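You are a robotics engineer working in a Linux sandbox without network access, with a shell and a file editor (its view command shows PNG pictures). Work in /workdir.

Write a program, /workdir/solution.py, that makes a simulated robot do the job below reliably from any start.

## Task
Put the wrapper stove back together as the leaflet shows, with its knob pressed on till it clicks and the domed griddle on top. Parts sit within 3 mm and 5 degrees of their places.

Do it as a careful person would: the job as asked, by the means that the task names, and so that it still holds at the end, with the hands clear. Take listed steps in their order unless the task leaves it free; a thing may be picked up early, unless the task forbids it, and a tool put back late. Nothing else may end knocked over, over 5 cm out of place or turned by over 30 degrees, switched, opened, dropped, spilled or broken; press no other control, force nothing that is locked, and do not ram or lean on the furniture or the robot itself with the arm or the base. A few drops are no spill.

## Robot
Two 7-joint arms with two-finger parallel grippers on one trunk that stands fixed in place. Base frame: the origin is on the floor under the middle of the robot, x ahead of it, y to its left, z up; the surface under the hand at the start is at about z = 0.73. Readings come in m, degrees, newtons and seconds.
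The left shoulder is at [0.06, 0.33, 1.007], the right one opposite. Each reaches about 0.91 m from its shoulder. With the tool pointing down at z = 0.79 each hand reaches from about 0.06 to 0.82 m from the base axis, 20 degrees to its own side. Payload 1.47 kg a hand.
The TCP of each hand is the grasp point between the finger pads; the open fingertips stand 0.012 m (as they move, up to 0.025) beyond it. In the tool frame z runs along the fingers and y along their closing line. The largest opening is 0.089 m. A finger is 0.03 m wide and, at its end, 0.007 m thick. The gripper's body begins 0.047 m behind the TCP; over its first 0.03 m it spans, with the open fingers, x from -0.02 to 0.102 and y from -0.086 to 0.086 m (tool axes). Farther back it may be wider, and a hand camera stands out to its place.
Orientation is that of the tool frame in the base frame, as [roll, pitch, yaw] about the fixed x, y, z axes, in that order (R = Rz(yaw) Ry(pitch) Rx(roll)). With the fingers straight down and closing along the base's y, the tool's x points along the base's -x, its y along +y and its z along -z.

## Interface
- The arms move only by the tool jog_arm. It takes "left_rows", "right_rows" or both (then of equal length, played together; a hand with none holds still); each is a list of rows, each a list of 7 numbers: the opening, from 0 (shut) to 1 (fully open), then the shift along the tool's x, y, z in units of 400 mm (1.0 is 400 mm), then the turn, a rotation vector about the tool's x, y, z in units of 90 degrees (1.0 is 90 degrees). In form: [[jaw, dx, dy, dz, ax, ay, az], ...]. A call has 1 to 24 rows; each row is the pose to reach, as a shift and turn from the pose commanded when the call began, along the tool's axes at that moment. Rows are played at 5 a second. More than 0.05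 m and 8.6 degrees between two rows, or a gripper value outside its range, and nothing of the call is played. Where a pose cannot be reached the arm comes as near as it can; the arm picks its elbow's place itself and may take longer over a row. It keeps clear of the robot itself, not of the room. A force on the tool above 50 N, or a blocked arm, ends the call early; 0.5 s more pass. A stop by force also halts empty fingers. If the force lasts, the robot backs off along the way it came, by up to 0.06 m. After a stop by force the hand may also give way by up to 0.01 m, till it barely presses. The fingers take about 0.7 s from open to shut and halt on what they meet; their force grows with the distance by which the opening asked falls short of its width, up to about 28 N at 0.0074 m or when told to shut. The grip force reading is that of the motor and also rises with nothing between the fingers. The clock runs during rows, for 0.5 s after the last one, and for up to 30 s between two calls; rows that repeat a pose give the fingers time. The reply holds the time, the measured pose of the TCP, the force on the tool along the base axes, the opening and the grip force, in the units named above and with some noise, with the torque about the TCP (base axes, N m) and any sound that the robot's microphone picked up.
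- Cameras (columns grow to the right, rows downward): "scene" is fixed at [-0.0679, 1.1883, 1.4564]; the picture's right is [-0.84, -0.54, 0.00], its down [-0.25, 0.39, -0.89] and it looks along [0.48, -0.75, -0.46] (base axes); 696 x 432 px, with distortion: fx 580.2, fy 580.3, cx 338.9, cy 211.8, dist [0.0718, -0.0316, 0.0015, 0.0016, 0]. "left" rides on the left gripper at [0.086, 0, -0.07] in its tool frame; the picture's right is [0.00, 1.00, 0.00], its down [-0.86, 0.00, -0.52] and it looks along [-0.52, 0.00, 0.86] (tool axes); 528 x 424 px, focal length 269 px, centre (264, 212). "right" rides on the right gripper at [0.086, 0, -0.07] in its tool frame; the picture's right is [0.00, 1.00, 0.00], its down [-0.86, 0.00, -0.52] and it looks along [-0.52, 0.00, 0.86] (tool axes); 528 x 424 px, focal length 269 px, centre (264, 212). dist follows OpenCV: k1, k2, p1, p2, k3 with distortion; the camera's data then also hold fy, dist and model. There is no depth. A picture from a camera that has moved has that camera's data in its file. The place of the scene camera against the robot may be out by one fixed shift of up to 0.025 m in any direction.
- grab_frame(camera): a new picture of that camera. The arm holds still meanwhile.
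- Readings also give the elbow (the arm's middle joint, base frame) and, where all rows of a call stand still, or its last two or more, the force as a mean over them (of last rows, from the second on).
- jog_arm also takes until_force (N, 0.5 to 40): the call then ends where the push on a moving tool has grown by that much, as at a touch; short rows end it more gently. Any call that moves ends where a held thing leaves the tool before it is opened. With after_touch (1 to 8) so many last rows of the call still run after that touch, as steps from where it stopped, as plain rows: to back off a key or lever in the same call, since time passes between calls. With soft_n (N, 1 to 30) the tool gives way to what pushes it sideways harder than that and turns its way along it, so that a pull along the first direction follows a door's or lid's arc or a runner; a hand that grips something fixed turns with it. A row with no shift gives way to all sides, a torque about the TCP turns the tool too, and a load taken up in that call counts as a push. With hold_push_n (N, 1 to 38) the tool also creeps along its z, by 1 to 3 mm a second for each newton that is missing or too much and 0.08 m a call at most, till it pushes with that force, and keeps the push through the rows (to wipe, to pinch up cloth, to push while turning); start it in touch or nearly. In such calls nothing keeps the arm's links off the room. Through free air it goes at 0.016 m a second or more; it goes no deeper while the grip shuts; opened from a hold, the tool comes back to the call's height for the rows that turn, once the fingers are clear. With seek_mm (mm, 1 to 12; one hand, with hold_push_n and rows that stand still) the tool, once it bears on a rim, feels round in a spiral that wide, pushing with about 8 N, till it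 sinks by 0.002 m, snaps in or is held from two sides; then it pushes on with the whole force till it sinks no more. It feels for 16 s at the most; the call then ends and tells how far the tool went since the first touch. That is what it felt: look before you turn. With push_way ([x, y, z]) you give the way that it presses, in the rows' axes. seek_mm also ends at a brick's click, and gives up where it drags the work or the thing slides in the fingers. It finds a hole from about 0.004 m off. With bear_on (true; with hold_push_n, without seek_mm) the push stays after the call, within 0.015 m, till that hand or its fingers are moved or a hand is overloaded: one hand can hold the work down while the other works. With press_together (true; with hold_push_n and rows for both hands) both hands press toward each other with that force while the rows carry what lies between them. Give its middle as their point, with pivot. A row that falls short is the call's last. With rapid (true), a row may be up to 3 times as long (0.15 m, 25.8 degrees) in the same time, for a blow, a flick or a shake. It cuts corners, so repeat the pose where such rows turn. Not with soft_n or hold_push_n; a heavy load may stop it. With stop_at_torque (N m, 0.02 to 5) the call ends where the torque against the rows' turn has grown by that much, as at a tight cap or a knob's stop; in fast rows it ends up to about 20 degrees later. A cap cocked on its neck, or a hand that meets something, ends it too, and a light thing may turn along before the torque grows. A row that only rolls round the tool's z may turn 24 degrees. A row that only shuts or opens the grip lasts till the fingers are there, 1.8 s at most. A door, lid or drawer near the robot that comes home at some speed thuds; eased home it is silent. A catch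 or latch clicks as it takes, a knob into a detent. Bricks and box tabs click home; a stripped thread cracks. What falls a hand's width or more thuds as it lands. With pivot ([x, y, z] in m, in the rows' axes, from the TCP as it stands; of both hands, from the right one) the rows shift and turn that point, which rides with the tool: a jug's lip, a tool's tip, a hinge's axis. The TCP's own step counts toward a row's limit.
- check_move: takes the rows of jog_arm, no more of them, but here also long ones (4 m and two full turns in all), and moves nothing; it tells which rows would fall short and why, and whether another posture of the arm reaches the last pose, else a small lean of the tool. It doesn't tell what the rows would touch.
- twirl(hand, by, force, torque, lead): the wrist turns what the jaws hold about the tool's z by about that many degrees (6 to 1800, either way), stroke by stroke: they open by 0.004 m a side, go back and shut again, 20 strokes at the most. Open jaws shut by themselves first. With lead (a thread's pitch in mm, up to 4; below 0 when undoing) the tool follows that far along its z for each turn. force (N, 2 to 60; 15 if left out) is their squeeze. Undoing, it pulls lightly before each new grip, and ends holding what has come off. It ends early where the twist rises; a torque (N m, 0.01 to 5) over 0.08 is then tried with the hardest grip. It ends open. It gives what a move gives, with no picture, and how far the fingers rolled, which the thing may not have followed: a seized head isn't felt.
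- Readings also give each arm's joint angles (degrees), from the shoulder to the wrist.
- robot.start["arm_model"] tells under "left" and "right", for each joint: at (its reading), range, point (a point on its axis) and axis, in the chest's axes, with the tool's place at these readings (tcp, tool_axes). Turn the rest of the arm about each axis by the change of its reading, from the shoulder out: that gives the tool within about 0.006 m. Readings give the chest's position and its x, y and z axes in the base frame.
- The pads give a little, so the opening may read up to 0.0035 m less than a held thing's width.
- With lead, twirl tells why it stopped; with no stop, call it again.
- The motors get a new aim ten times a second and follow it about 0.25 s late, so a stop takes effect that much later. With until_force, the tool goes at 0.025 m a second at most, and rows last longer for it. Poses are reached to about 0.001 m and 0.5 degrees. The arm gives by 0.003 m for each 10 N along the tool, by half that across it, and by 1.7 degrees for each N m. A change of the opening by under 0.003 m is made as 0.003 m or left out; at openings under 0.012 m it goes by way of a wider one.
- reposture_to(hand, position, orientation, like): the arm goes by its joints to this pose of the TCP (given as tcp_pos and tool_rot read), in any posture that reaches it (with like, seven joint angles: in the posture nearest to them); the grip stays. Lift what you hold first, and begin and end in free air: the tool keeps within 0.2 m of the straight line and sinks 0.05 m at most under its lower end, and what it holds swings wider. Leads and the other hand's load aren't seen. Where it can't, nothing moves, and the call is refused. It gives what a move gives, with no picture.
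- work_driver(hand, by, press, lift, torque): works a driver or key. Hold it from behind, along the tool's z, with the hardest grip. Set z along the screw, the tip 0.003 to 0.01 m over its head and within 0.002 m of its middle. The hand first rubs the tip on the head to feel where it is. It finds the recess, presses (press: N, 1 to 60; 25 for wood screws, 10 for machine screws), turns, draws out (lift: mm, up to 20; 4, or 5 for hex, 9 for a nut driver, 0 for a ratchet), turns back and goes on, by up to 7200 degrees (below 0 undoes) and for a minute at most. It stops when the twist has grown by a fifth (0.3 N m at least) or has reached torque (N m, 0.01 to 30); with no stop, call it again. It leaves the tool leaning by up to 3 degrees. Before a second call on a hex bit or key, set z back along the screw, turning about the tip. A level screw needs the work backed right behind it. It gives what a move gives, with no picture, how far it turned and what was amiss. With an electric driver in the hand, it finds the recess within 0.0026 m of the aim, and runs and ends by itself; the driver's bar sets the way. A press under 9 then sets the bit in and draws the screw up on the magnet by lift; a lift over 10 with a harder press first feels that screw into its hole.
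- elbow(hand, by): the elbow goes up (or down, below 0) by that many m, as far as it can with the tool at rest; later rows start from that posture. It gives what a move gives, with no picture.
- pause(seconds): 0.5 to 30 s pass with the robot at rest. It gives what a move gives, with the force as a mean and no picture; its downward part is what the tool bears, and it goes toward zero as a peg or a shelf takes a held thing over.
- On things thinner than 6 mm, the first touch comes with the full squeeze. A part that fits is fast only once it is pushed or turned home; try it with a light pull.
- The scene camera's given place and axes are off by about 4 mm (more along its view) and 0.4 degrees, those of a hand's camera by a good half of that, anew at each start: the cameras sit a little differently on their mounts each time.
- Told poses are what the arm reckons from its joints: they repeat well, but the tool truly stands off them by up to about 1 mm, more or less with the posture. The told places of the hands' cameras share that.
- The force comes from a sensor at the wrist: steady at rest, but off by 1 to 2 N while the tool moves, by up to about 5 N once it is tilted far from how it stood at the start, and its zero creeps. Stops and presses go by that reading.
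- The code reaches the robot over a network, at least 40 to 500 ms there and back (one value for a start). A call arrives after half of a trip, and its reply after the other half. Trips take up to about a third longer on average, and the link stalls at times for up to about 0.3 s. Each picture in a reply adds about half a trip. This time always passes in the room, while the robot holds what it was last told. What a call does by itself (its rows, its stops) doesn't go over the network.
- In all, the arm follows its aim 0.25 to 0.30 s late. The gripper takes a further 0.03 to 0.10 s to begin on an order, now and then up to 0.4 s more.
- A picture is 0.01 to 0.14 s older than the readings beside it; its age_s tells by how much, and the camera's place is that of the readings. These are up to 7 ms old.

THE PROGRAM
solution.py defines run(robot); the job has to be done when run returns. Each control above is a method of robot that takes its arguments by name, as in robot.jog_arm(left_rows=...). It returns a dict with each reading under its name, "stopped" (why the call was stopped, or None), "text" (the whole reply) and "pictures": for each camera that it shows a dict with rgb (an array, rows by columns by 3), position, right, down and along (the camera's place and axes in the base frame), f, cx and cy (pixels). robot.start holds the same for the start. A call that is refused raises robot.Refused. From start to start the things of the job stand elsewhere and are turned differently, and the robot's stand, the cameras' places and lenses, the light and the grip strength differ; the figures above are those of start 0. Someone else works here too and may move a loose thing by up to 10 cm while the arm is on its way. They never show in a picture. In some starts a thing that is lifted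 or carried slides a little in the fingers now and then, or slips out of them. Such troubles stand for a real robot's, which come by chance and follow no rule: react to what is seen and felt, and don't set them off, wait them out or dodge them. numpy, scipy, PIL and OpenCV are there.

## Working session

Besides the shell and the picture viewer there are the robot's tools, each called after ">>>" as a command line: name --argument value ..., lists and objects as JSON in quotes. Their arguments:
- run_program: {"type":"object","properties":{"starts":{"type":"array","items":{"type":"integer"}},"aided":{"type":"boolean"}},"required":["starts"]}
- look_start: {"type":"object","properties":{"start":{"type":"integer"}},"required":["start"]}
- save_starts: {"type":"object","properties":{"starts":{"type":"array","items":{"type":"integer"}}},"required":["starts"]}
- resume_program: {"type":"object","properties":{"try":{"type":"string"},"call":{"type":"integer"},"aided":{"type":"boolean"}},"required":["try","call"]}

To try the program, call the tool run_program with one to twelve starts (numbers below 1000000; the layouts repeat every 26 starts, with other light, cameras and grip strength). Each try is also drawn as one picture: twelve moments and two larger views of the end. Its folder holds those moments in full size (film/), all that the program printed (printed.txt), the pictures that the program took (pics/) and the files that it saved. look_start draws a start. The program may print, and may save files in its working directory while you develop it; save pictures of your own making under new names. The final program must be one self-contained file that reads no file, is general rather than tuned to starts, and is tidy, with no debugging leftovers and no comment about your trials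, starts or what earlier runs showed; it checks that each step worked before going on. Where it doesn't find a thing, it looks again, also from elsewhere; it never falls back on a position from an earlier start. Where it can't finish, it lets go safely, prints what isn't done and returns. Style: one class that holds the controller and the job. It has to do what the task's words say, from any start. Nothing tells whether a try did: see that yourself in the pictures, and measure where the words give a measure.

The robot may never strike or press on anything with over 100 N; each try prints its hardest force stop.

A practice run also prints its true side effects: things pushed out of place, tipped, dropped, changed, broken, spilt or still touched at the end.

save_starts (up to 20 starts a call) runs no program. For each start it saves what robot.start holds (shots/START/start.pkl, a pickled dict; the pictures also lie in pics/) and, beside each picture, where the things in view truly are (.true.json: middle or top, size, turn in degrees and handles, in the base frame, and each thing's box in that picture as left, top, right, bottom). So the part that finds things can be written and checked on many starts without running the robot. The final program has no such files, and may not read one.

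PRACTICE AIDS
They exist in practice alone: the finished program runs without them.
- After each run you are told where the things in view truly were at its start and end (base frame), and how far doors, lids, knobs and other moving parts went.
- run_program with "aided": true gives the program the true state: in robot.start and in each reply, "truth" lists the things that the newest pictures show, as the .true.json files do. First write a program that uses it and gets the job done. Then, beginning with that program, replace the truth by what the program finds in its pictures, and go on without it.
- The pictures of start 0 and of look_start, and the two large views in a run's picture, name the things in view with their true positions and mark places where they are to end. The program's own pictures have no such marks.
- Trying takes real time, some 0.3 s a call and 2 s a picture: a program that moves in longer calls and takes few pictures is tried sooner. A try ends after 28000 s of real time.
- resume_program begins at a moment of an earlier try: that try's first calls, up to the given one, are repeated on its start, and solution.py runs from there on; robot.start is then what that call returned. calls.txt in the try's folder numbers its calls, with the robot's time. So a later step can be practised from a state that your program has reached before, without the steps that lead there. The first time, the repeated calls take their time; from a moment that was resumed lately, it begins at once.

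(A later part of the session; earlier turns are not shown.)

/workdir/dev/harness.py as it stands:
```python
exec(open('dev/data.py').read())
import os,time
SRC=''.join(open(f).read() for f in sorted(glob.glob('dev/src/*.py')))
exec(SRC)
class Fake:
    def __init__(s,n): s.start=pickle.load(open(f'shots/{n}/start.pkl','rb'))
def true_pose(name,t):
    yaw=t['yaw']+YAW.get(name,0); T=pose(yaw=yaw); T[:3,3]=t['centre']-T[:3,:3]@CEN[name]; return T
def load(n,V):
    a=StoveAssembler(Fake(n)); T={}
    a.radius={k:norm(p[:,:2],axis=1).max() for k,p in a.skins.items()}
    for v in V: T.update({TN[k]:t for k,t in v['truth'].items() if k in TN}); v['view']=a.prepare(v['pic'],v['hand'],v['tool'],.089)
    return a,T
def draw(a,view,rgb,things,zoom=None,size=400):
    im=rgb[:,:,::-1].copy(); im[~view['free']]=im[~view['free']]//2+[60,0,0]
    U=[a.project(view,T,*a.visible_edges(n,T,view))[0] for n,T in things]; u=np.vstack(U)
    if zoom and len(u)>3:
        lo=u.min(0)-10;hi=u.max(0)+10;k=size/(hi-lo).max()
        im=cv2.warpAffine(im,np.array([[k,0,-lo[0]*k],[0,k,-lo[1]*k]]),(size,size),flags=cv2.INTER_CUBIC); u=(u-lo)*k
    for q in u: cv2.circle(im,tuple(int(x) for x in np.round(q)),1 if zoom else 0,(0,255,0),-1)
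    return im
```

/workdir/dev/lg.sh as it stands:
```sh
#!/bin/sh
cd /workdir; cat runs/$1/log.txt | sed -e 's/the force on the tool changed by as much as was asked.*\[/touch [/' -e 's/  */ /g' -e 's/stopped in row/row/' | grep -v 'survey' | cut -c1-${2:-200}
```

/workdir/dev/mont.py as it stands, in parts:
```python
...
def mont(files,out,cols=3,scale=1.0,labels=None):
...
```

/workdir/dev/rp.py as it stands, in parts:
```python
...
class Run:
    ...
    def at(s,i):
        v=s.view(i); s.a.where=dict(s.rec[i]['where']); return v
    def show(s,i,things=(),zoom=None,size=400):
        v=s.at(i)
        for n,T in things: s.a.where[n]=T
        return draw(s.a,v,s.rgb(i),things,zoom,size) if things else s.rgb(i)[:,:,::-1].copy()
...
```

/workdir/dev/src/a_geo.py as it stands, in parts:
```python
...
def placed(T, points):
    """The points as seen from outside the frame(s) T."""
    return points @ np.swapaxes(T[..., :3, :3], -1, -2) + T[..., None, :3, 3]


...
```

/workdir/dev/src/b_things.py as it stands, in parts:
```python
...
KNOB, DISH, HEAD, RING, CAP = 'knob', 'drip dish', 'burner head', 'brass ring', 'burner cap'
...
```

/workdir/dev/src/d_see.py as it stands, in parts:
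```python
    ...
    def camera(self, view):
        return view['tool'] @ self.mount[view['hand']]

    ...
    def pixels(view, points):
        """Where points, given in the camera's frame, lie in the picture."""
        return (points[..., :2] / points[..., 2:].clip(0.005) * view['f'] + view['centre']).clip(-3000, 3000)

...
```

>>> run_program --starts '[1,8,11,20]' --aided true

```text
start 1: the program ran to its end; ended at 1172 s after 456 calls; force stops 0; side effects: none; picture: runs/016_start1/film.png
truly, at the start (base frame, m): drip dish middle [0.555, 0.094, 0.746], turned -90.0 degrees; burner head middle [0.596, -0.325, 0.761], turned -64.0 degrees; brass flame ring middle [0.498, -0.151, 0.743], turned 76.0 degrees; burner cap middle [0.482, -0.42, 0.746], turned 118.0 degrees; red wind guard middle [0.545, 0.288, 0.756], turned -132.0 degrees; pan support middle [0.782, 0.237, 0.777], turned -169.0 degrees; domed wrapper griddle middle [0.682, -0.554, 0.752], turned -113.0 degrees; gas knob middle [0.469, -0.244, 0.746], turned 129.0 degrees; stove body middle [0.678, -0.113, 0.788], turned -90.0 degrees; white prep board middle [0.645, -0.113, 0.734], turned -90.0 degrees
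truly, at the end (base frame, m): drip dish middle [0.688, -0.113, 0.812], turned -105.0 degrees; burner head middle [0.68, -0.114, 0.834], turned -90.0 degrees; brass flame ring middle [0.688, -0.114, 0.84], turned 73.0 degrees; burner cap middle [0.688, -0.114, 0.854], turned 146.0 degrees; red wind guard middle [0.689, -0.112, 0.826], turned 179.0 degrees; pan support middle [0.688, -0.112, 0.843], turned -90.0 degrees; domed wrapper griddle middle [0.682, -0.554, 0.752], turned -113.0 degrees; gas knob middle [0.59, -0.191, 0.816], turned 26.0 degrees
Starting afresh: the pan support does not go in.
Starting afresh: the pan support does not go in.
Starting afresh: the pan support does not go in.
Starting afresh: the pan support does not go in.
Giving up: the griddle lies where no hand can take it. Not in place: griddle.

start 8: the program ran to its end; ended at 816 s after 299 calls; force stops 0; side effects: none; picture: runs/016_start8/film.png
truly, at the start (base frame, m): drip dish middle [0.476, 0.194, 0.746], turned -94.0 degrees; burner head middle [0.73, -0.224, 0.761], turned 6.0 degrees; brass flame ring middle [0.418, -0.184, 0.742], turned 108.0 degrees; burner cap middle [0.421, -0.107, 0.745], turned 177.0 degrees; red wind guard middle [0.482, 0.357, 0.756], turned -176.0 degrees; pan support middle [0.713, 0.339, 0.777], turned -121.0 degrees; domed wrapper griddle middle [0.736, -0.461, 0.747], turned -38.0 degrees; gas knob middle [0.434, -0.044, 0.748], turned -97.0 degrees; stove body middle [0.628, -0.013, 0.788], turned -90.0 degrees; white prep board middle [0.595, -0.013, 0.734], turned -90.0 degrees
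truly, at the end (base frame, m): drip dish middle [0.639, -0.013, 0.812], turned -109.0 degrees; burner head middle [0.637, -0.006, 0.834], turned 180.0 degrees; brass flame ring middle [0.637, -0.013, 0.84], turned 155.0 degrees; burner cap middle [0.637, -0.013, 0.854], turned -168.0 degrees; red wind guard middle [0.639, -0.012, 0.826], turned 135.0 degrees; pan support middle [0.638, -0.013, 0.843], turned -90.0 degrees; domed wrapper griddle middle [0.736, -0.461, 0.747], turned -38.0 degrees; gas knob middle [0.54, -0.091, 0.816], turned -107.0 degrees
Starting afresh: the right arm was stopped: stopped in row 20 (right hand): the held thing left the tool; the commanded pose is now the measured one.
Starting afresh: the burner head is askew in the fingers.
Starting afresh: the fingers met something on their way to the burner cap.
Giving up: the griddle lies where no hand can take it. Not in place: griddle.

start 11: the program ran to its end; ended at 996 s after 393 calls; force stops 0; side effects: none; picture: runs/016_start11/film.png
truly, at the start (base frame, m): drip dish middle [0.555, 0.194, 0.746], turned -90.0 degrees; burner head middle [0.78, -0.188, 0.761], turned -2.0 degrees; brass flame ring middle [0.517, -0.18, 0.743], turned -92.0 degrees; burner cap middle [0.569, -0.366, 0.746], turned -14.0 degrees; red wind guard middle [0.544, 0.372, 0.756], turned 11.0 degrees; pan support middle [0.781, 0.4, 0.775], turned 173.0 degrees; domed wrapper griddle middle [0.744, -0.331, 0.752], turned -1.0 degrees; gas knob middle [0.511, -0.065, 0.748], turned 104.0 degrees; stove body middle [0.678, -0.013, 0.788], turned -90.0 degrees; white prep board middle [0.645, -0.013, 0.734], turned -90.0 degrees
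truly, at the end (base frame, m): drip dish middle [0.688, -0.014, 0.812], turned -152.0 degrees; red wind guard middle [0.688, -0.014, 0.826], turned -32.0 degrees; pan support middle [0.688, -0.013, 0.843], turned -180.0 degrees; domed wrapper griddle middle [0.69, 0.04, 0.886], turned 89.0 degrees; gas knob middle [0.59, -0.091, 0.816], turned 86.0 degrees
Starting afresh: the griddle does not go in.
The stove is put together.

start 20: the program ran to its end; ended at 1211 s after 524 calls; force stops 0; side effects: none; picture: runs/016_start20/film.png
truly, at the start (base frame, m): drip dish middle [0.526, 0.172, 0.746], turned 47.0 degrees; burner head middle [0.781, -0.246, 0.761], turned -114.0 degrees; brass flame ring middle [0.676, -0.232, 0.743], turned -64.0 degrees; burner cap middle [0.471, -0.329, 0.745], turned -172.0 degrees; red wind guard middle [0.579, 0.376, 0.756], turned 87.0 degrees; pan support middle [0.8, 0.297, 0.777], turned -65.0 degrees; domed wrapper griddle middle [0.673, -0.404, 0.752], turned -2.0 degrees; gas knob middle [0.49, -0.222, 0.748], turned 74.0 degrees; stove body middle [0.678, -0.063, 0.788], turned -90.0 degrees; white prep board middle [0.645, -0.063, 0.734], turned -90.0 degrees
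truly, at the end (base frame, m): drip dish middle [0.688, -0.063, 0.812], turned 33.0 degrees; burner head middle [0.681, -0.063, 0.834], turned -90.0 degrees; brass flame ring middle [0.688, -0.064, 0.84], turned -79.0 degrees; burner cap middle [0.469, -0.328, 0.744], turned -169.0 degrees; red wind guard middle [0.579, 0.376, 0.756], turned 87.0 degrees; pan support middle [0.8, 0.297, 0.777], turned -65.0 degrees; domed wrapper griddle middle [0.673, -0.404, 0.752], turned -2.0 degrees; gas knob middle [0.59, -0.141, 0.816], turned 67.0 degrees
Starting afresh: the burner head does not go in.
Starting afresh: the burner head does not go in.
Starting afresh: the burner head does not go in.
Starting afresh: the burner head does not go in.
Starting afresh: the burner head does not go in.
Starting afresh: the burner head does not go in.
Starting afresh: the burner cap has slid too far in the fingers.
Starting afresh: the burner cap has slid too far in the fingers.
Giving up: the burner cap is not to be found. Not in place: burner cap, wind guard, pan support, griddle.
```

```bash
cd /workdir; for s in 1 8 11 20; do echo == $s; dev/lg.sh 016_start$s 150| grep -E 'CARRY|LETGO|SWING|seated|seek|False|heard: [^s]|left the tool|blocked|END'; done
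```

```text
== 1
[34 t110 p10] CARRY knob right yaw -41>-150 pitch 15 [ 472. -244. 737.] > [ 590. -191. 806.]
[69 t172 p14] seated knob True [-0.4 0.4 -0.1] tilt 0.0 yaw -105.9 TRUE off [-0. -0. -0. -0. -0.]
[73 t181 p16] CARRY drip dish right yaw -30>-45 pitch 0 [554. 94. 737.] > [ 688. -113. 804.]
[94 t234 p20] seated drip dish True [-1.1 -0.5 -0.7] tilt 0.0 yaw -14.6 TRUE off [-0. 0. -0. -0. -0.]
[99 t246 p22] CARRY burner head right yaw 56>30 pitch 8 [ 603. -321. 738.] > [ 688. -113. 811.]
[118 t293 p26] seated burner head True [-0.2 -0. -0.1] tilt 0.0 yaw 0.6 TRUE off [ 0.5 -1. 0.4 -0. 1. ]
[122 t303 p28] CARRY brass ring right yaw -15>-15 pitch 8 [ 498. -150. 738.] > [ 688. -113. 835.]
[140 t347 p32] seated brass ring True [-0.8 -1.5 -0.1] tilt 0.0 yaw -0.1 TRUE off [-0. -1. -0.1 -0. -0. ]
[144 t357 p34] CARRY burner cap right yaw 30>60 pitch 8 [ 482. -419. 738.] > [ 688. -113. 846.]
[163 t403 p38] seated burner cap True [-0.6 -1.2 -0.1] tilt 0.0 yaw 35.9 TRUE off [-0. -1. 0.2 -0. -0. ]
[171 t422 p40] CARRY wind guard left yaw -120>-165 pitch 15 [545. 287. 737.] > [ 688. -113. 808.]
[191 t470 p44] seated wind guard True [-0.4 -1.1 -0.2] tilt 0.0 yaw -45.0 TRUE off [ 1. 0. 0.4 -0. -0. ]
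[196 t484 p46] CARRY pan support left yaw -124>135 pitch 22 [782. 236. 738.] > [ 688. -113. 804.]
[241 t596 p54] LETGO RuntimeError: the pan support does not go in
[253 t628 p56] CARRY pan support left yaw -124>135 pitch 22 [781. 235. 738.] > [ 688. -113. 804.]
[298 t745 p64] LETGO RuntimeError: the pan support does not go in
[310 t777 p66] CARRY pan support left yaw -125>135 pitch 22 [777. 233. 738.] > [ 688. -113. 804.]
[355 t895 p74] LETGO RuntimeError: the pan support does not go in
[368 t930 p76] CARRY pan support left yaw -125>135 pitch 22 [777. 233. 738.] > [ 688. -113. 804.]
[412 t1048 p84] LETGO RuntimeError: the pan support does not go in
[425 t1082 p86] CARRY pan support left yaw 144>-135 pitch 22 [775. 231. 738.] > [ 688. -113. 804.]
[445 t1141 p90] seated pan support True [-0.5 1.3 0.2] tilt 0.0 yaw -0.2 TRUE off [-0. 1. -0. -0. -0.]
[452 t1161 p92] LETGO NoneType: None
[456 t1172 p92] END 196.951405592
== 8
[32 t114 p10] CARRY knob right yaw -15>-30 pitch 0 [434. -45. 738.] > [540. -92. 806.]
[63 t176 p14] seated knob True [-0.3 -0. -0.2] tilt 0.0 yaw -14.8 TRUE off [-0. -0. -0. -0. -0.]
[70 t195 p16] CARRY drip dish left yaw 60>45 pitch 0 [476. 194. 738.] > [638. -14. 804.]
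[90 t250 p20] seated drip dish True [-0.5 1.1 -0.3] tilt 0.0 yaw -15.1 TRUE off [-0. -0. -0. -0. -0.]
[97 t270 p22] CARRY burner head right yaw 66>-30 pitch 15 [ 728. -217. 738.] > [638. -14. 811.]
 call 108 row 20 (right hand): the held thing left the tool; the commanded pose is now the measured one []
[108 t304 p23] LETGO RuntimeError: the right arm was stopped: row 20 (right hand): the held thing left the tool; the commanded pose is now the measure
[112 t311 p24] see burner head right False sc 0.01 col 0.00 tilt 0 z 737.5 err [ 49.2 -79.1 -0.5 0. -84.9]
[112 t311 p24] seek burner head True [-10.7 5.9 -0.1 0. 109. ]
[117 t323 p26] CARRY burner head right yaw -90>-110 pitch 15 [ 672. -146. 738.] > [ 478. -274. 738.]
[127 t358 p28] LETGO RuntimeError: the burner head is askew in the fingers
[136 t382 p29] see burner head right False sc -0.15 col 0.94 tilt 0 z 737.9 err [-11.3 25.6 -0.1 0. 101.9]
[136 t382 p29] seek burner head True [-9.5 5.2 -0.1 0. 92.6]
[140 t392 p31] CARRY burner head right yaw 90>170 pitch 8 [ 673. -166. 738.] > [638. -14. 811.]
[161 t446 p35] seated burner head True [-0.4 0.4 0.2] tilt 0.0 yaw 2.5 TRUE off [ 7.5 7. 0.4 -0. -90. ]
[165 t456 p37] CARRY brass ring left yaw 0>45 pitch 0 [ 418. -185. 736.] > [638. -14. 835.]
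[188 t518 p41] seated brass ring True [-1.4 0.8 0.1] tilt 0.0 yaw 45.0 TRUE off [-1. -1. -0.1 -0. -0. ]
[192 t528 p43] CARRY burner cap left yaw -166>-75 pitch 8 [ 425. -107. 737.] > [638. -14. 846.]
[198 t544 p44] LETGO RuntimeError: the fingers met something on their way to the burner cap
[204 t555 p46] CARRY burner cap right yaw -15>-0 pitch 15 [ 418. -106. 735.] > [638. -14. 846.]
[226 t611 p50] seated burner cap True [-2.5 0. -0.4] tilt 4.0 yaw 14.8 TRUE off [-1. -0. 0.2 -0. -0. ]
[233 t631 p52] CARRY wind guard left yaw -135>180 pitch 0 [482. 357. 738.] > [638. -14. 808.]
[257 t692 p57] seated wind guard True [ 1.1 2. -0.1] tilt 0.0 yaw -45.0 TRUE off [ 1. 1. 0.4 -0. -0. ]
[262 t707 p59] CARRY pan support left yaw -166>-135 pitch 0 [713. 339. 738.] > [638. -14. 804.]
[282 t766 p63] seated pan support True [1.3 0.2 0.2] tilt 0.0 yaw 0.0 TRUE off [-0. -0. -0. -0. -0.]
[289 t789 p65] see griddle right False sc 0.83 col 0.95 tilt 5 z 736.0 err [-1.7 -1. -1.3 -0. -0.7]
[289 t789 p65] seek griddle True [-2.6 1.7 4.9 -5. -0. ]
[294 t800 p67] LETGO NoneType: None
[299 t815 p67] END 143.499716176
== 11
[32 t110 p10] CARRY knob right yaw 0>-15 pitch 8 [511. -65. 738.] > [591. -91. 806.]
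[66 t172 p14] seated knob True [-0.9 -0.1 0. ] tilt 0.0 yaw -15.0 TRUE off [-0. -0. -0. -0. -0.]
[73 t190 p16] CARRY drip dish left yaw -120>-135 pitch 0 [555. 195. 738.] > [689. -13. 804.]
[93 t240 p20] seated drip dish False [-2.5 0.2 -1.6] tilt 7.4 yaw -15.3 TRUE off [-0. -0. -0. -0. -0.]
[93 t240 p20] CARRY drip dish right yaw 165>120 pitch 8 [687. -13. 802.] > [689. -13. 804.]
[115 t301 p24] seated drip dish True [-0.7 -0.6 -0.1] tilt 0.0 yaw -59.8 TRUE off [-0. -1. -0. -0. -0.]
[119 t312 p26] CARRY burner head right yaw 58>-30 pitch 15 [ 780. -180. 738.] > [689. -13. 811.]
[139 t365 p30] seated burner head True [-1. 0.5 0.6] tilt 0.0 yaw 0.3 TRUE off [ 0.5 -0. 0.4 -0. 1. ]
[143 t375 p32] CARRY brass ring right yaw -179>-165 pitch 8 [ 517. -180. 738.] > [689. -13. 835.]
[164 t421 p36] seated brass ring True [-0.6 -0.2 -0.1] tilt 0.0 yaw 15.0 TRUE off [ 1. -0. -0.1 -0. -0. ]
[168 t431 p38] CARRY burner cap right yaw -180>-150 pitch 8 [ 569. -366. 738.] > [689. -13. 846.]
[203 t504 p46] seated burner cap True [0.2 0.7 0.1] tilt 0.0 yaw 30.0 TRUE off [ 1. -0. 0.2 -0. -0. ]
[211 t523 p48] CARRY wind guard left yaw 150>105 pitch 8 [544. 372. 738.] > [689. -13. 808.]
[230 t569 p52] seated wind guard True [-0.8 -0.8 -0.2] tilt 0.0 yaw -45.0 TRUE off [-0. -1. 0.4 -0. -0. ]
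[234 t581 p54] CARRY pan support left yaw -142>-135 pitch 8 [779. 398. 737.] > [689. -13. 804.]
[256 t648 p58] seated pan support True [0.8 0.8 0.2] tilt 0.0 yaw 0.2 TRUE off [-0. -0. -0. -0. 90.]
[263 t670 p60] SWING right -90 pitch 15
[280 t719 p63] CARRY griddle right yaw 179>90 pitch 0 [ 693. -330. 738.] > [689. -13. 872.]
[318 t804 p71] LETGO RuntimeError: the griddle does not go in
[330 t838 p73] CARRY griddle right yaw 179>90 pitch 0 [ 694. -330. 738.] > [689. -13. 872.]
[366 t922 p81] seated griddle False [1.3 0.5 0.3] tilt 0.1 yaw 90.8 TRUE off [-52. -52.5 0.4 -0. 91. ]
[366 t922 p81] CARRY griddle left yaw -89>-180 pitch 8 [689. -12. 872.] > [689. -13. 872.]
[389 t983 p85] seated griddle True [ 0.8 0.3 -0.2] tilt 0.0 yaw -1.5 TRUE off [ 2. 0.5 0.4 -0. -1. ]
[389 t983 p85] LETGO NoneType: None
[393 t996 p85] END 180.802205345
== 20
[33 t110 p10] CARRY knob right yaw -90>-90 pitch 0 [ 490. -221. 738.] > [ 590. -141. 806.]
[65 t164 p14] seated knob True [-0.7 0.7 -0.2] tilt 0.0 yaw 1.1 TRUE off [-0. 0. -0. -0. -0.]
[72 t182 p16] CARRY drip dish right yaw -30>-45 pitch 0 [525. 172. 738.] > [688. -62. 804.]
[95 t239 p20] seated drip dish True [-0.5 -0. -0.5] tilt 0.0 yaw -15.0 TRUE off [-0. -0. -0. -0. -0.]
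[100 t251 p22] CARRY burner head right yaw 126>150 pitch 22 [ 787. -248. 738.] > [688. -62. 811.]
[137 t324 p30] LETGO RuntimeError: the burner head does not go in
[148 t353 p32] CARRY burner head right yaw 126>150 pitch 22 [ 786. -244. 738.] > [688. -62. 811.]
[185 t428 p40] LETGO RuntimeError: the burner head does not go in
[196 t457 p42] CARRY burner head right yaw 127>150 pitch 22 [ 785. -243. 738.] > [688. -62. 811.]
[233 t531 p50] LETGO RuntimeError: the burner head does not go in
[244 t560 p52] CARRY burner head right yaw 138>160 pitch 22 [ 783. -240. 738.] > [688. -62. 811.]
[281 t636 p60] LETGO RuntimeError: the burner head does not go in
[292 t664 p62] CARRY burner head right yaw 127>150 pitch 22 [ 780. -238. 738.] > [688. -62. 811.]
[330 t740 p70] LETGO RuntimeError: the burner head does not go in
[342 t770 p72] CARRY burner head right yaw 128>150 pitch 22 [ 779. -235. 738.] > [688. -62. 811.]
[380 t848 p80] LETGO RuntimeError: the burner head does not go in
[392 t878 p82] CARRY burner head right yaw 129>150 pitch 15 [ 777. -231. 738.] > [688. -62. 811.]
[413 t927 p86] seated burner head True [-0. 0.6 0.2] tilt 0.0 yaw -0.0 TRUE off [ 0.5 -0. 0.4 -0. -0. ]
[417 t937 p88] CARRY brass ring right yaw 75>60 pitch 8 [ 675. -231. 738.] > [688. -62. 835.]
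[437 t983 p92] seated brass ring True [ 0. -0.1 -0.1] tilt 0.0 yaw -15.7 TRUE off [-0. -1. -0.1 -0. -0. ]
[441 t994 p94] CARRY burner cap right yaw -150>-150 pitch 15 [ 468. -329. 734.] > [688. -62. 846.]
[452 t1019 p96] LETGO RuntimeError: the burner cap has slid too far in the fingers
[464 t1051 p98] CARRY burner cap right yaw 149>-165 pitch 15 [ 467. -325. 735.] > [688. -62. 846.]
[475 t1076 p100] LETGO RuntimeError: the burner cap has slid too far in the fingers
[487 t1107 p102] see burner cap right False sc 0.29 col 0.68 tilt 13 z 736.8 err [ 2.5 0.5 0.6 -7.8 0. ]
[487 t1107 p102] seek burner cap True [-70.1 132.4 1.5 12.5 0. ]
[489 t1111 p103] see burner cap right False sc -0.08 col 0.01 tilt 34 z 738.8 err [-70.1 132.4 1.5 12.5 0. ]
[489 t1111 p103] seek burner cap False 
[519 t1199 p113] see burner cap right False sc 0.36 col 0.92 tilt 15 z 739.5 err [-1.1 0.2 3.3 -6.2 0. ]
[519 t1199 p113] seek burner cap True [ 0.9 0.5 0.6 -0.1 0. ]
[519 t1199 p113] LETGO NoneType: None
[524 t1211 p113] END 174.171235685
```

```bash
cd /workdir; dev/lg.sh 016_start1 190 | awk '/CARRY pan support/{c++} c==1' | head -14; echo; dev/lg.sh 016_start20 190 | awk '/CARRY burner head/{c++} c==1' | head -14; echo; dev/lg.sh 016_start8 190 | awk '/CARRY burner head/{c++} /seated burner head/{print; exit} c>=1'; echo; dev/lg.sh 016_start11 190 | awk '/SWING/{c++} c==1' | head -22
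```

```text
[196 t484 p46] CARRY pan support left yaw -124>135 pitch 22 [782. 236. 738.] > [ 688. -113. 804.]
[199 t490 p47] see pan support left True sc 0.76 col 0.72 tilt 0 z 738.4 err [-0.1 -1.4 0.4 0. 0.2]
[202 t500 p47] lower gap -0.0 xy [-0.3 0.3] F [-0.1, 0.0, -0.1] w 0.0696
[207 t511 p48] held pan support slide [ 0.2 -0.2 -0.2] [-0.1 0.1 -0.1] sc 0.79 err [-1.4 -0.7 2.2 -0.6 -0.2] stove [ 2.3 -0.8 -0.5 0. 0.1] rel [-3.7 0.1]
 call 210 row 3 (left hand): touch []
[210 t520 p48] lower gap 16.6 xy [-1.5 -0.8] F [-1.1, 0.0, -2.6] w 0.0541
[212 t522 p49] held pan support slide [-0. -0.1 0. ] [-0. -0. 0.] sc 0.79 err [-1.5 -1. 1.2 0.3 0.1] stove [ 1.9 -0.5 -0.6 0. 0.1] rel [-3.4 -0.5]
 call 215 row 4 (left hand): touch []
[215 t532 p49] lower gap 17.5 xy [-0.2 0. ] F [-0.9, -1.1, -3.6] w 0.0541
[217 t534 p50] held pan support slide [-0.1 -0.1 0. ] [-0.1 -0.1 0. ] sc 0.80 err [-1.5 -0.7 1. 0.3 0.1] stove [ 1.8 -0.7 -0.7 0. 0.1] rel [-3.3 0.1]
 call 220 row 4 (left hand): touch []
[220 t544 p50] lower gap 18.2 xy [-0.6 0.3] F [-1.3, -0.1, -2.9] w 0.0541
[222 t546 p51] held pan support slide [-0. -0.1 -0.1] [-0.1 -0.7 0.1] sc 0.79 err [-1.8 -0.8 1.2 -0.2 0.3] stove [ 2.1 -0.7 -0.4 0. 0.1] rel [-3.9 -0.1]
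 call 225 row 4 (left hand): touch []

[100 t251 p22] CARRY burner head right yaw 126>150 pitch 22 [ 787. -248. 738.] > [688. -62. 811.]
[103 t258 p23] see burner head right True sc 0.60 col 0.98 tilt 0 z 737.6 err [-0.4 1.5 -0.4 0. -0.3]
[106 t266 p23] lower gap 0.1 xy [0.3 0.4] F [-0.2, 0.9, -0.9] w 0.0679
[110 t275 p24] held burner head slide [-0.3 -0. 0.4] [ 0.1 -0.2 -0.1] sc 0.73 err [-1.3 1.4 -1.3 0.3 -0.6] stove [ 1.3 2. -0.2 0. 0.2] rel [-2.6 -0.5]
 call 112 row 14 (right hand): touch []
[112 t280 p24] lower gap 23.6 xy [-0.9 -0.3] F [-0.2, 0.9, -1.9] w 0.0477
[114 t282 p25] held burner head slide [ 0.1 -0. 0.2] [ 0.1 -0.9 -0.3] sc 0.68 err [-1.3 2. -1.3 -0.3 0.2] stove [ 1.5 1.7 -0.6 0. 0.2] rel [-2.8 0.2]
 call 116 row 13 (right hand): touch []
[116 t287 p25] lower gap 24.3 xy [0.1 0.1] F [-0.2, 0.9, -2.3] w 0.0477
[118 t289 p26] held burner head slide [ 0.7 -0.1 0.2] [-0.2 -2.3 -0.2] sc 0.70 err [-1.7 1.6 -1.4 -0.1 0.3] stove [ 1.2 1.9 -0.2 0. 0.2] rel [-2.9 -0.3]
 call 120 row 13 (right hand): touch []
[120 t294 p26] lower gap 24.8 xy [0.4 0.1] F [-0.2, 0.7, -2.1] w 0.0477
[122 t296 p27] held burner head slide [ 0.7 -0.1 -0.1] [ 0.1 -2.2 -0.3] sc 0.74 err [-1.4 1.9 -1. 0. -0.4] stove [ 1.4 1.7 -0.5 0. 0.2] rel [-2.8 0.3]
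 call 124 row 13 (right hand): touch []

[97 t270 p22] CARRY burner head right yaw 66>-30 pitch 15 [ 728. -217. 738.] > [638. -14. 811.]
[102 t285 p23] see burner head right True sc 0.73 col 0.86 tilt 0 z 737.7 err [-1. -1.3 -0.3 0. 0.2]
[105 t295 p23] lower gap 0.2 xy [-0.3 -0.4] F [0.1, -0.2, 0.1] w 0.0685
 call 108 row 20 (right hand): the held thing left the tool; the commanded pose is now the measured one []
[108 t304 p23] LETGO RuntimeError: the right arm was stopped: row 20 (right hand): the held thing left the tool; the commanded pose is now the measured one
[112 t311 p24] see burner head right False sc 0.01 col 0.00 tilt 0 z 737.5 err [ 49.2 -79.1 -0.5 0. -84.9]
[112 t311 p24] seek burner head True [-10.7 5.9 -0.1 0. 109. ]
[114 t316 p25] see burner head right True sc 0.74 col 0.90 tilt 0 z 737.9 err [-10.8 6. -0.1 0. 108.5]
[117 t323 p26] see burner head right True sc 0.51 col 0.95 tilt 0 z 738.0 err [-10.6 5.9 0. 0. 108.7]
[117 t323 p26] CARRY burner head right yaw -90>-110 pitch 15 [ 672. -146. 738.] > [ 478. -274. 738.]
[120 t339 p27] see burner head right True sc 0.43 col 0.73 tilt 0 z 737.9 err [-10.5 6. -0.1 0. 108.9]
[123 t348 p27] lower gap 0.9 xy [-0.3 0.5] F [0.2, -0.4, 0.3] w 0.0676
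[127 t358 p28] held? burner head [ -7.8 8.6 2.7 -31. 101.7]
[127 t358 p28] LETGO RuntimeError: the burner head is askew in the fingers
 call 130 row 8 (right hand): touch []
[130 t372 p28] lower gap 19.2 xy [-0.6 -0.4] F [-0.4, -0.5, 0.3] w 0.0477
[136 t382 p29] see burner head right False sc -0.15 col 0.94 tilt 0 z 737.9 err [-11.3 25.6 -0.1 0. 101.9]
[136 t382 p29] seek burner head True [-9.5 5.2 -0.1 0. 92.6]
[138 t386 p30] see burner head right True sc 0.56 col 0.98 tilt 0 z 737.9 err [-9.3 5. -0.1 0. 91.9]
[140 t392 p31] see burner head right True sc 0.63 col 0.99 tilt 0 z 737.9 err [-9.2 5.1 -0.1 0. 91.8]
[140 t392 p31] CARRY burner head right yaw 90>170 pitch 8 [ 673. -166. 738.] > [638. -14. 811.]
[144 t404 p32] see burner head right True sc 0.58 col 0.89 tilt 0 z 738.2 err [-9.3 5.3 0.2 0. 92.3]
[147 t413 p32] lower gap -0.0 xy [ 0. -0.1] F [-0.3, -0.1, -0.2] w 0.0679
[151 t422 p33] held burner head slide [-0.7 -0.2 4. ] [-0.6 0.2 0.7] sc 0.65 err [-8.7 -7.9 -0.5 -1.4 91. ] stove [-0.8 -0.5 -1.2 0.1 -0.1] rel [-7.9 -7.4]
 call 154 row 7 (right hand): touch []
[154 t432 p33] lower gap 1.3 xy [-0.1 0.3] F [0.2, 0.0, 0.1] w 0.0477
[158 t439 p34] see burner head right True sc 0.76 col 0.98 tilt 0 z 810.5 err [-8.2 -7.1 -0.5 0. 88. ]
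[161 t446 p35] see burner head right True sc 0.68 col 0.99 tilt 0 z 810.8 err [-8. -8. -0.2 0. 92.4]
[161 t446 p35] seated burner head True [-0.4 0.4 0.2] tilt 0.0 yaw 2.5 TRUE off [ 7.5 7. 0.4 -0. -90. ]

[263 t670 p60] SWING right -90 pitch 15
[266 t684 p61] see griddle right True sc 0.71 col 0.90 tilt 0 z 738.1 err [-0.3 0.1 0.2 0.1 0. ]
[269 t693 p61] lower gap 0.1 xy [ 0.6 -0.4] F [0.0, -0.6, -0.2] w 0.0456
 call 273 row 4 (right hand): touch []
[273 t704 p61] lower gap 0.8 xy [-0.4 -0.4] F [-0.2, -0.7, -2.4] w 0.022
[278 t712 p62] see griddle right True sc 0.89 col 0.92 tilt 0 z 737.8 err [ 0.3 -0.3 -0.2 0. 0.2]
[280 t719 p63] see griddle right True sc 0.87 col 0.94 tilt 0 z 737.8 err [ 0. 0. -0.2 0. 0.2]
[280 t719 p63] CARRY griddle right yaw 179>90 pitch 0 [ 693. -330. 738.] > [689. -13. 872.]
[283 t727 p64] see griddle right True sc 0.67 col 0.95 tilt 0 z 738.3 err [-0.3 0.1 0.4 0.1 0. ]
[286 t736 p64] lower gap 0.2 xy [ 0.1 -0.4] F [-0.3, -0.5, -0.6] w 0.0888
[291 t748 p65] held griddle slide [ 2. -0.3 -1.8] [-0.1 -2.2 -0.8] sc 0.62 err [0.1 0.9 1.8 1.1 1.1] stove [ 2.1 0.4 -0.1 0. 0.1] rel [-2. 0.6]
 call 293 row 16 (right hand): touch []
[293 t754 p65] lower gap 4.1 xy [ 0.1 -0. ] F [-0.8, -0.6, -2.3] w 0.082
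[295 t756 p66] held griddle slide [-2. -0.3 2.5] [ 0.8 -2.2 0. ] sc 0.64 err [ 1.3 3.4 0.4 -1. 1.3] stove [ 2.1 0. -0.3 0. 0.1] rel [-0.8 3.4]
 call 297 row 15 (right hand): touch []
[297 t762 p66] lower gap 5.0 xy [0.5 0.2] F [0.6, 0.4, -1.5] w 0.082
[299 t764 p67] held griddle slide [-0.2 -0.1 0.2] [-0. 0.2 0.1] sc 0.62 err [ 1.3 2.8 0.5 -4.4 1.1] stove [ 2.3 -0.2 -0.3 0. 0.1] rel [-0.9 3.1]
 call 301 row 15 (right hand): touch []
[301 t770 p67] lower gap 4.6 xy [0.6 0.6] F [0.3, 0.4, -2.2] w 0.082
[303 t772 p68] held griddle slide [-1.2 -0.5 1.6] [ 0.4 -1.2 0. ] sc 0.68 err [ 1.8 4.4 -0.7 -3. 1.1] stove [ 2. -0.2 -0.5 0. -0. ] rel [-0.2 4.6]
 call 305 row 14 (right hand): touch []
[305 t778 p68] lower gap 4.9 xy [0.6 0.5] F [0.3, -0.1, -2.2] w 0.082
```

```bash
cd /workdir && python3 - <<'E'
exec(open('dev/rp.py').read())
R=Run('016_start8'); ims=[];lab=[]
E={e[2]:e for e in R.ev}
for i in (24,25,27,28,30,32,33,34):
    e=E[i]; T=e[5] if e[5] is not None else R.rec[i]['tool']@inv(e[4])
    v=R.at(i); t=R.rec[i]['truth'][HEAD]; c=R.a.pixels(v,placed(inv(R.a.camera(v)),np.array([t['centre']])))[0]
    im=R.show(i,[(HEAD,T)]); k=2.4
    im=cv2.warpAffine(im,np.array([[k,0,195-c[0]*k],[0,k,195-c[1]*k]]),(390,390),flags=cv2.INTER_CUBIC); ims.append(im); lab.append(f"{i} {e[0]} yaw{t['yaw']} tilt{t['tilt']}")
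mont(ims,'pics/m.png',4,1,lab)
E
```

```text
(no output)
```

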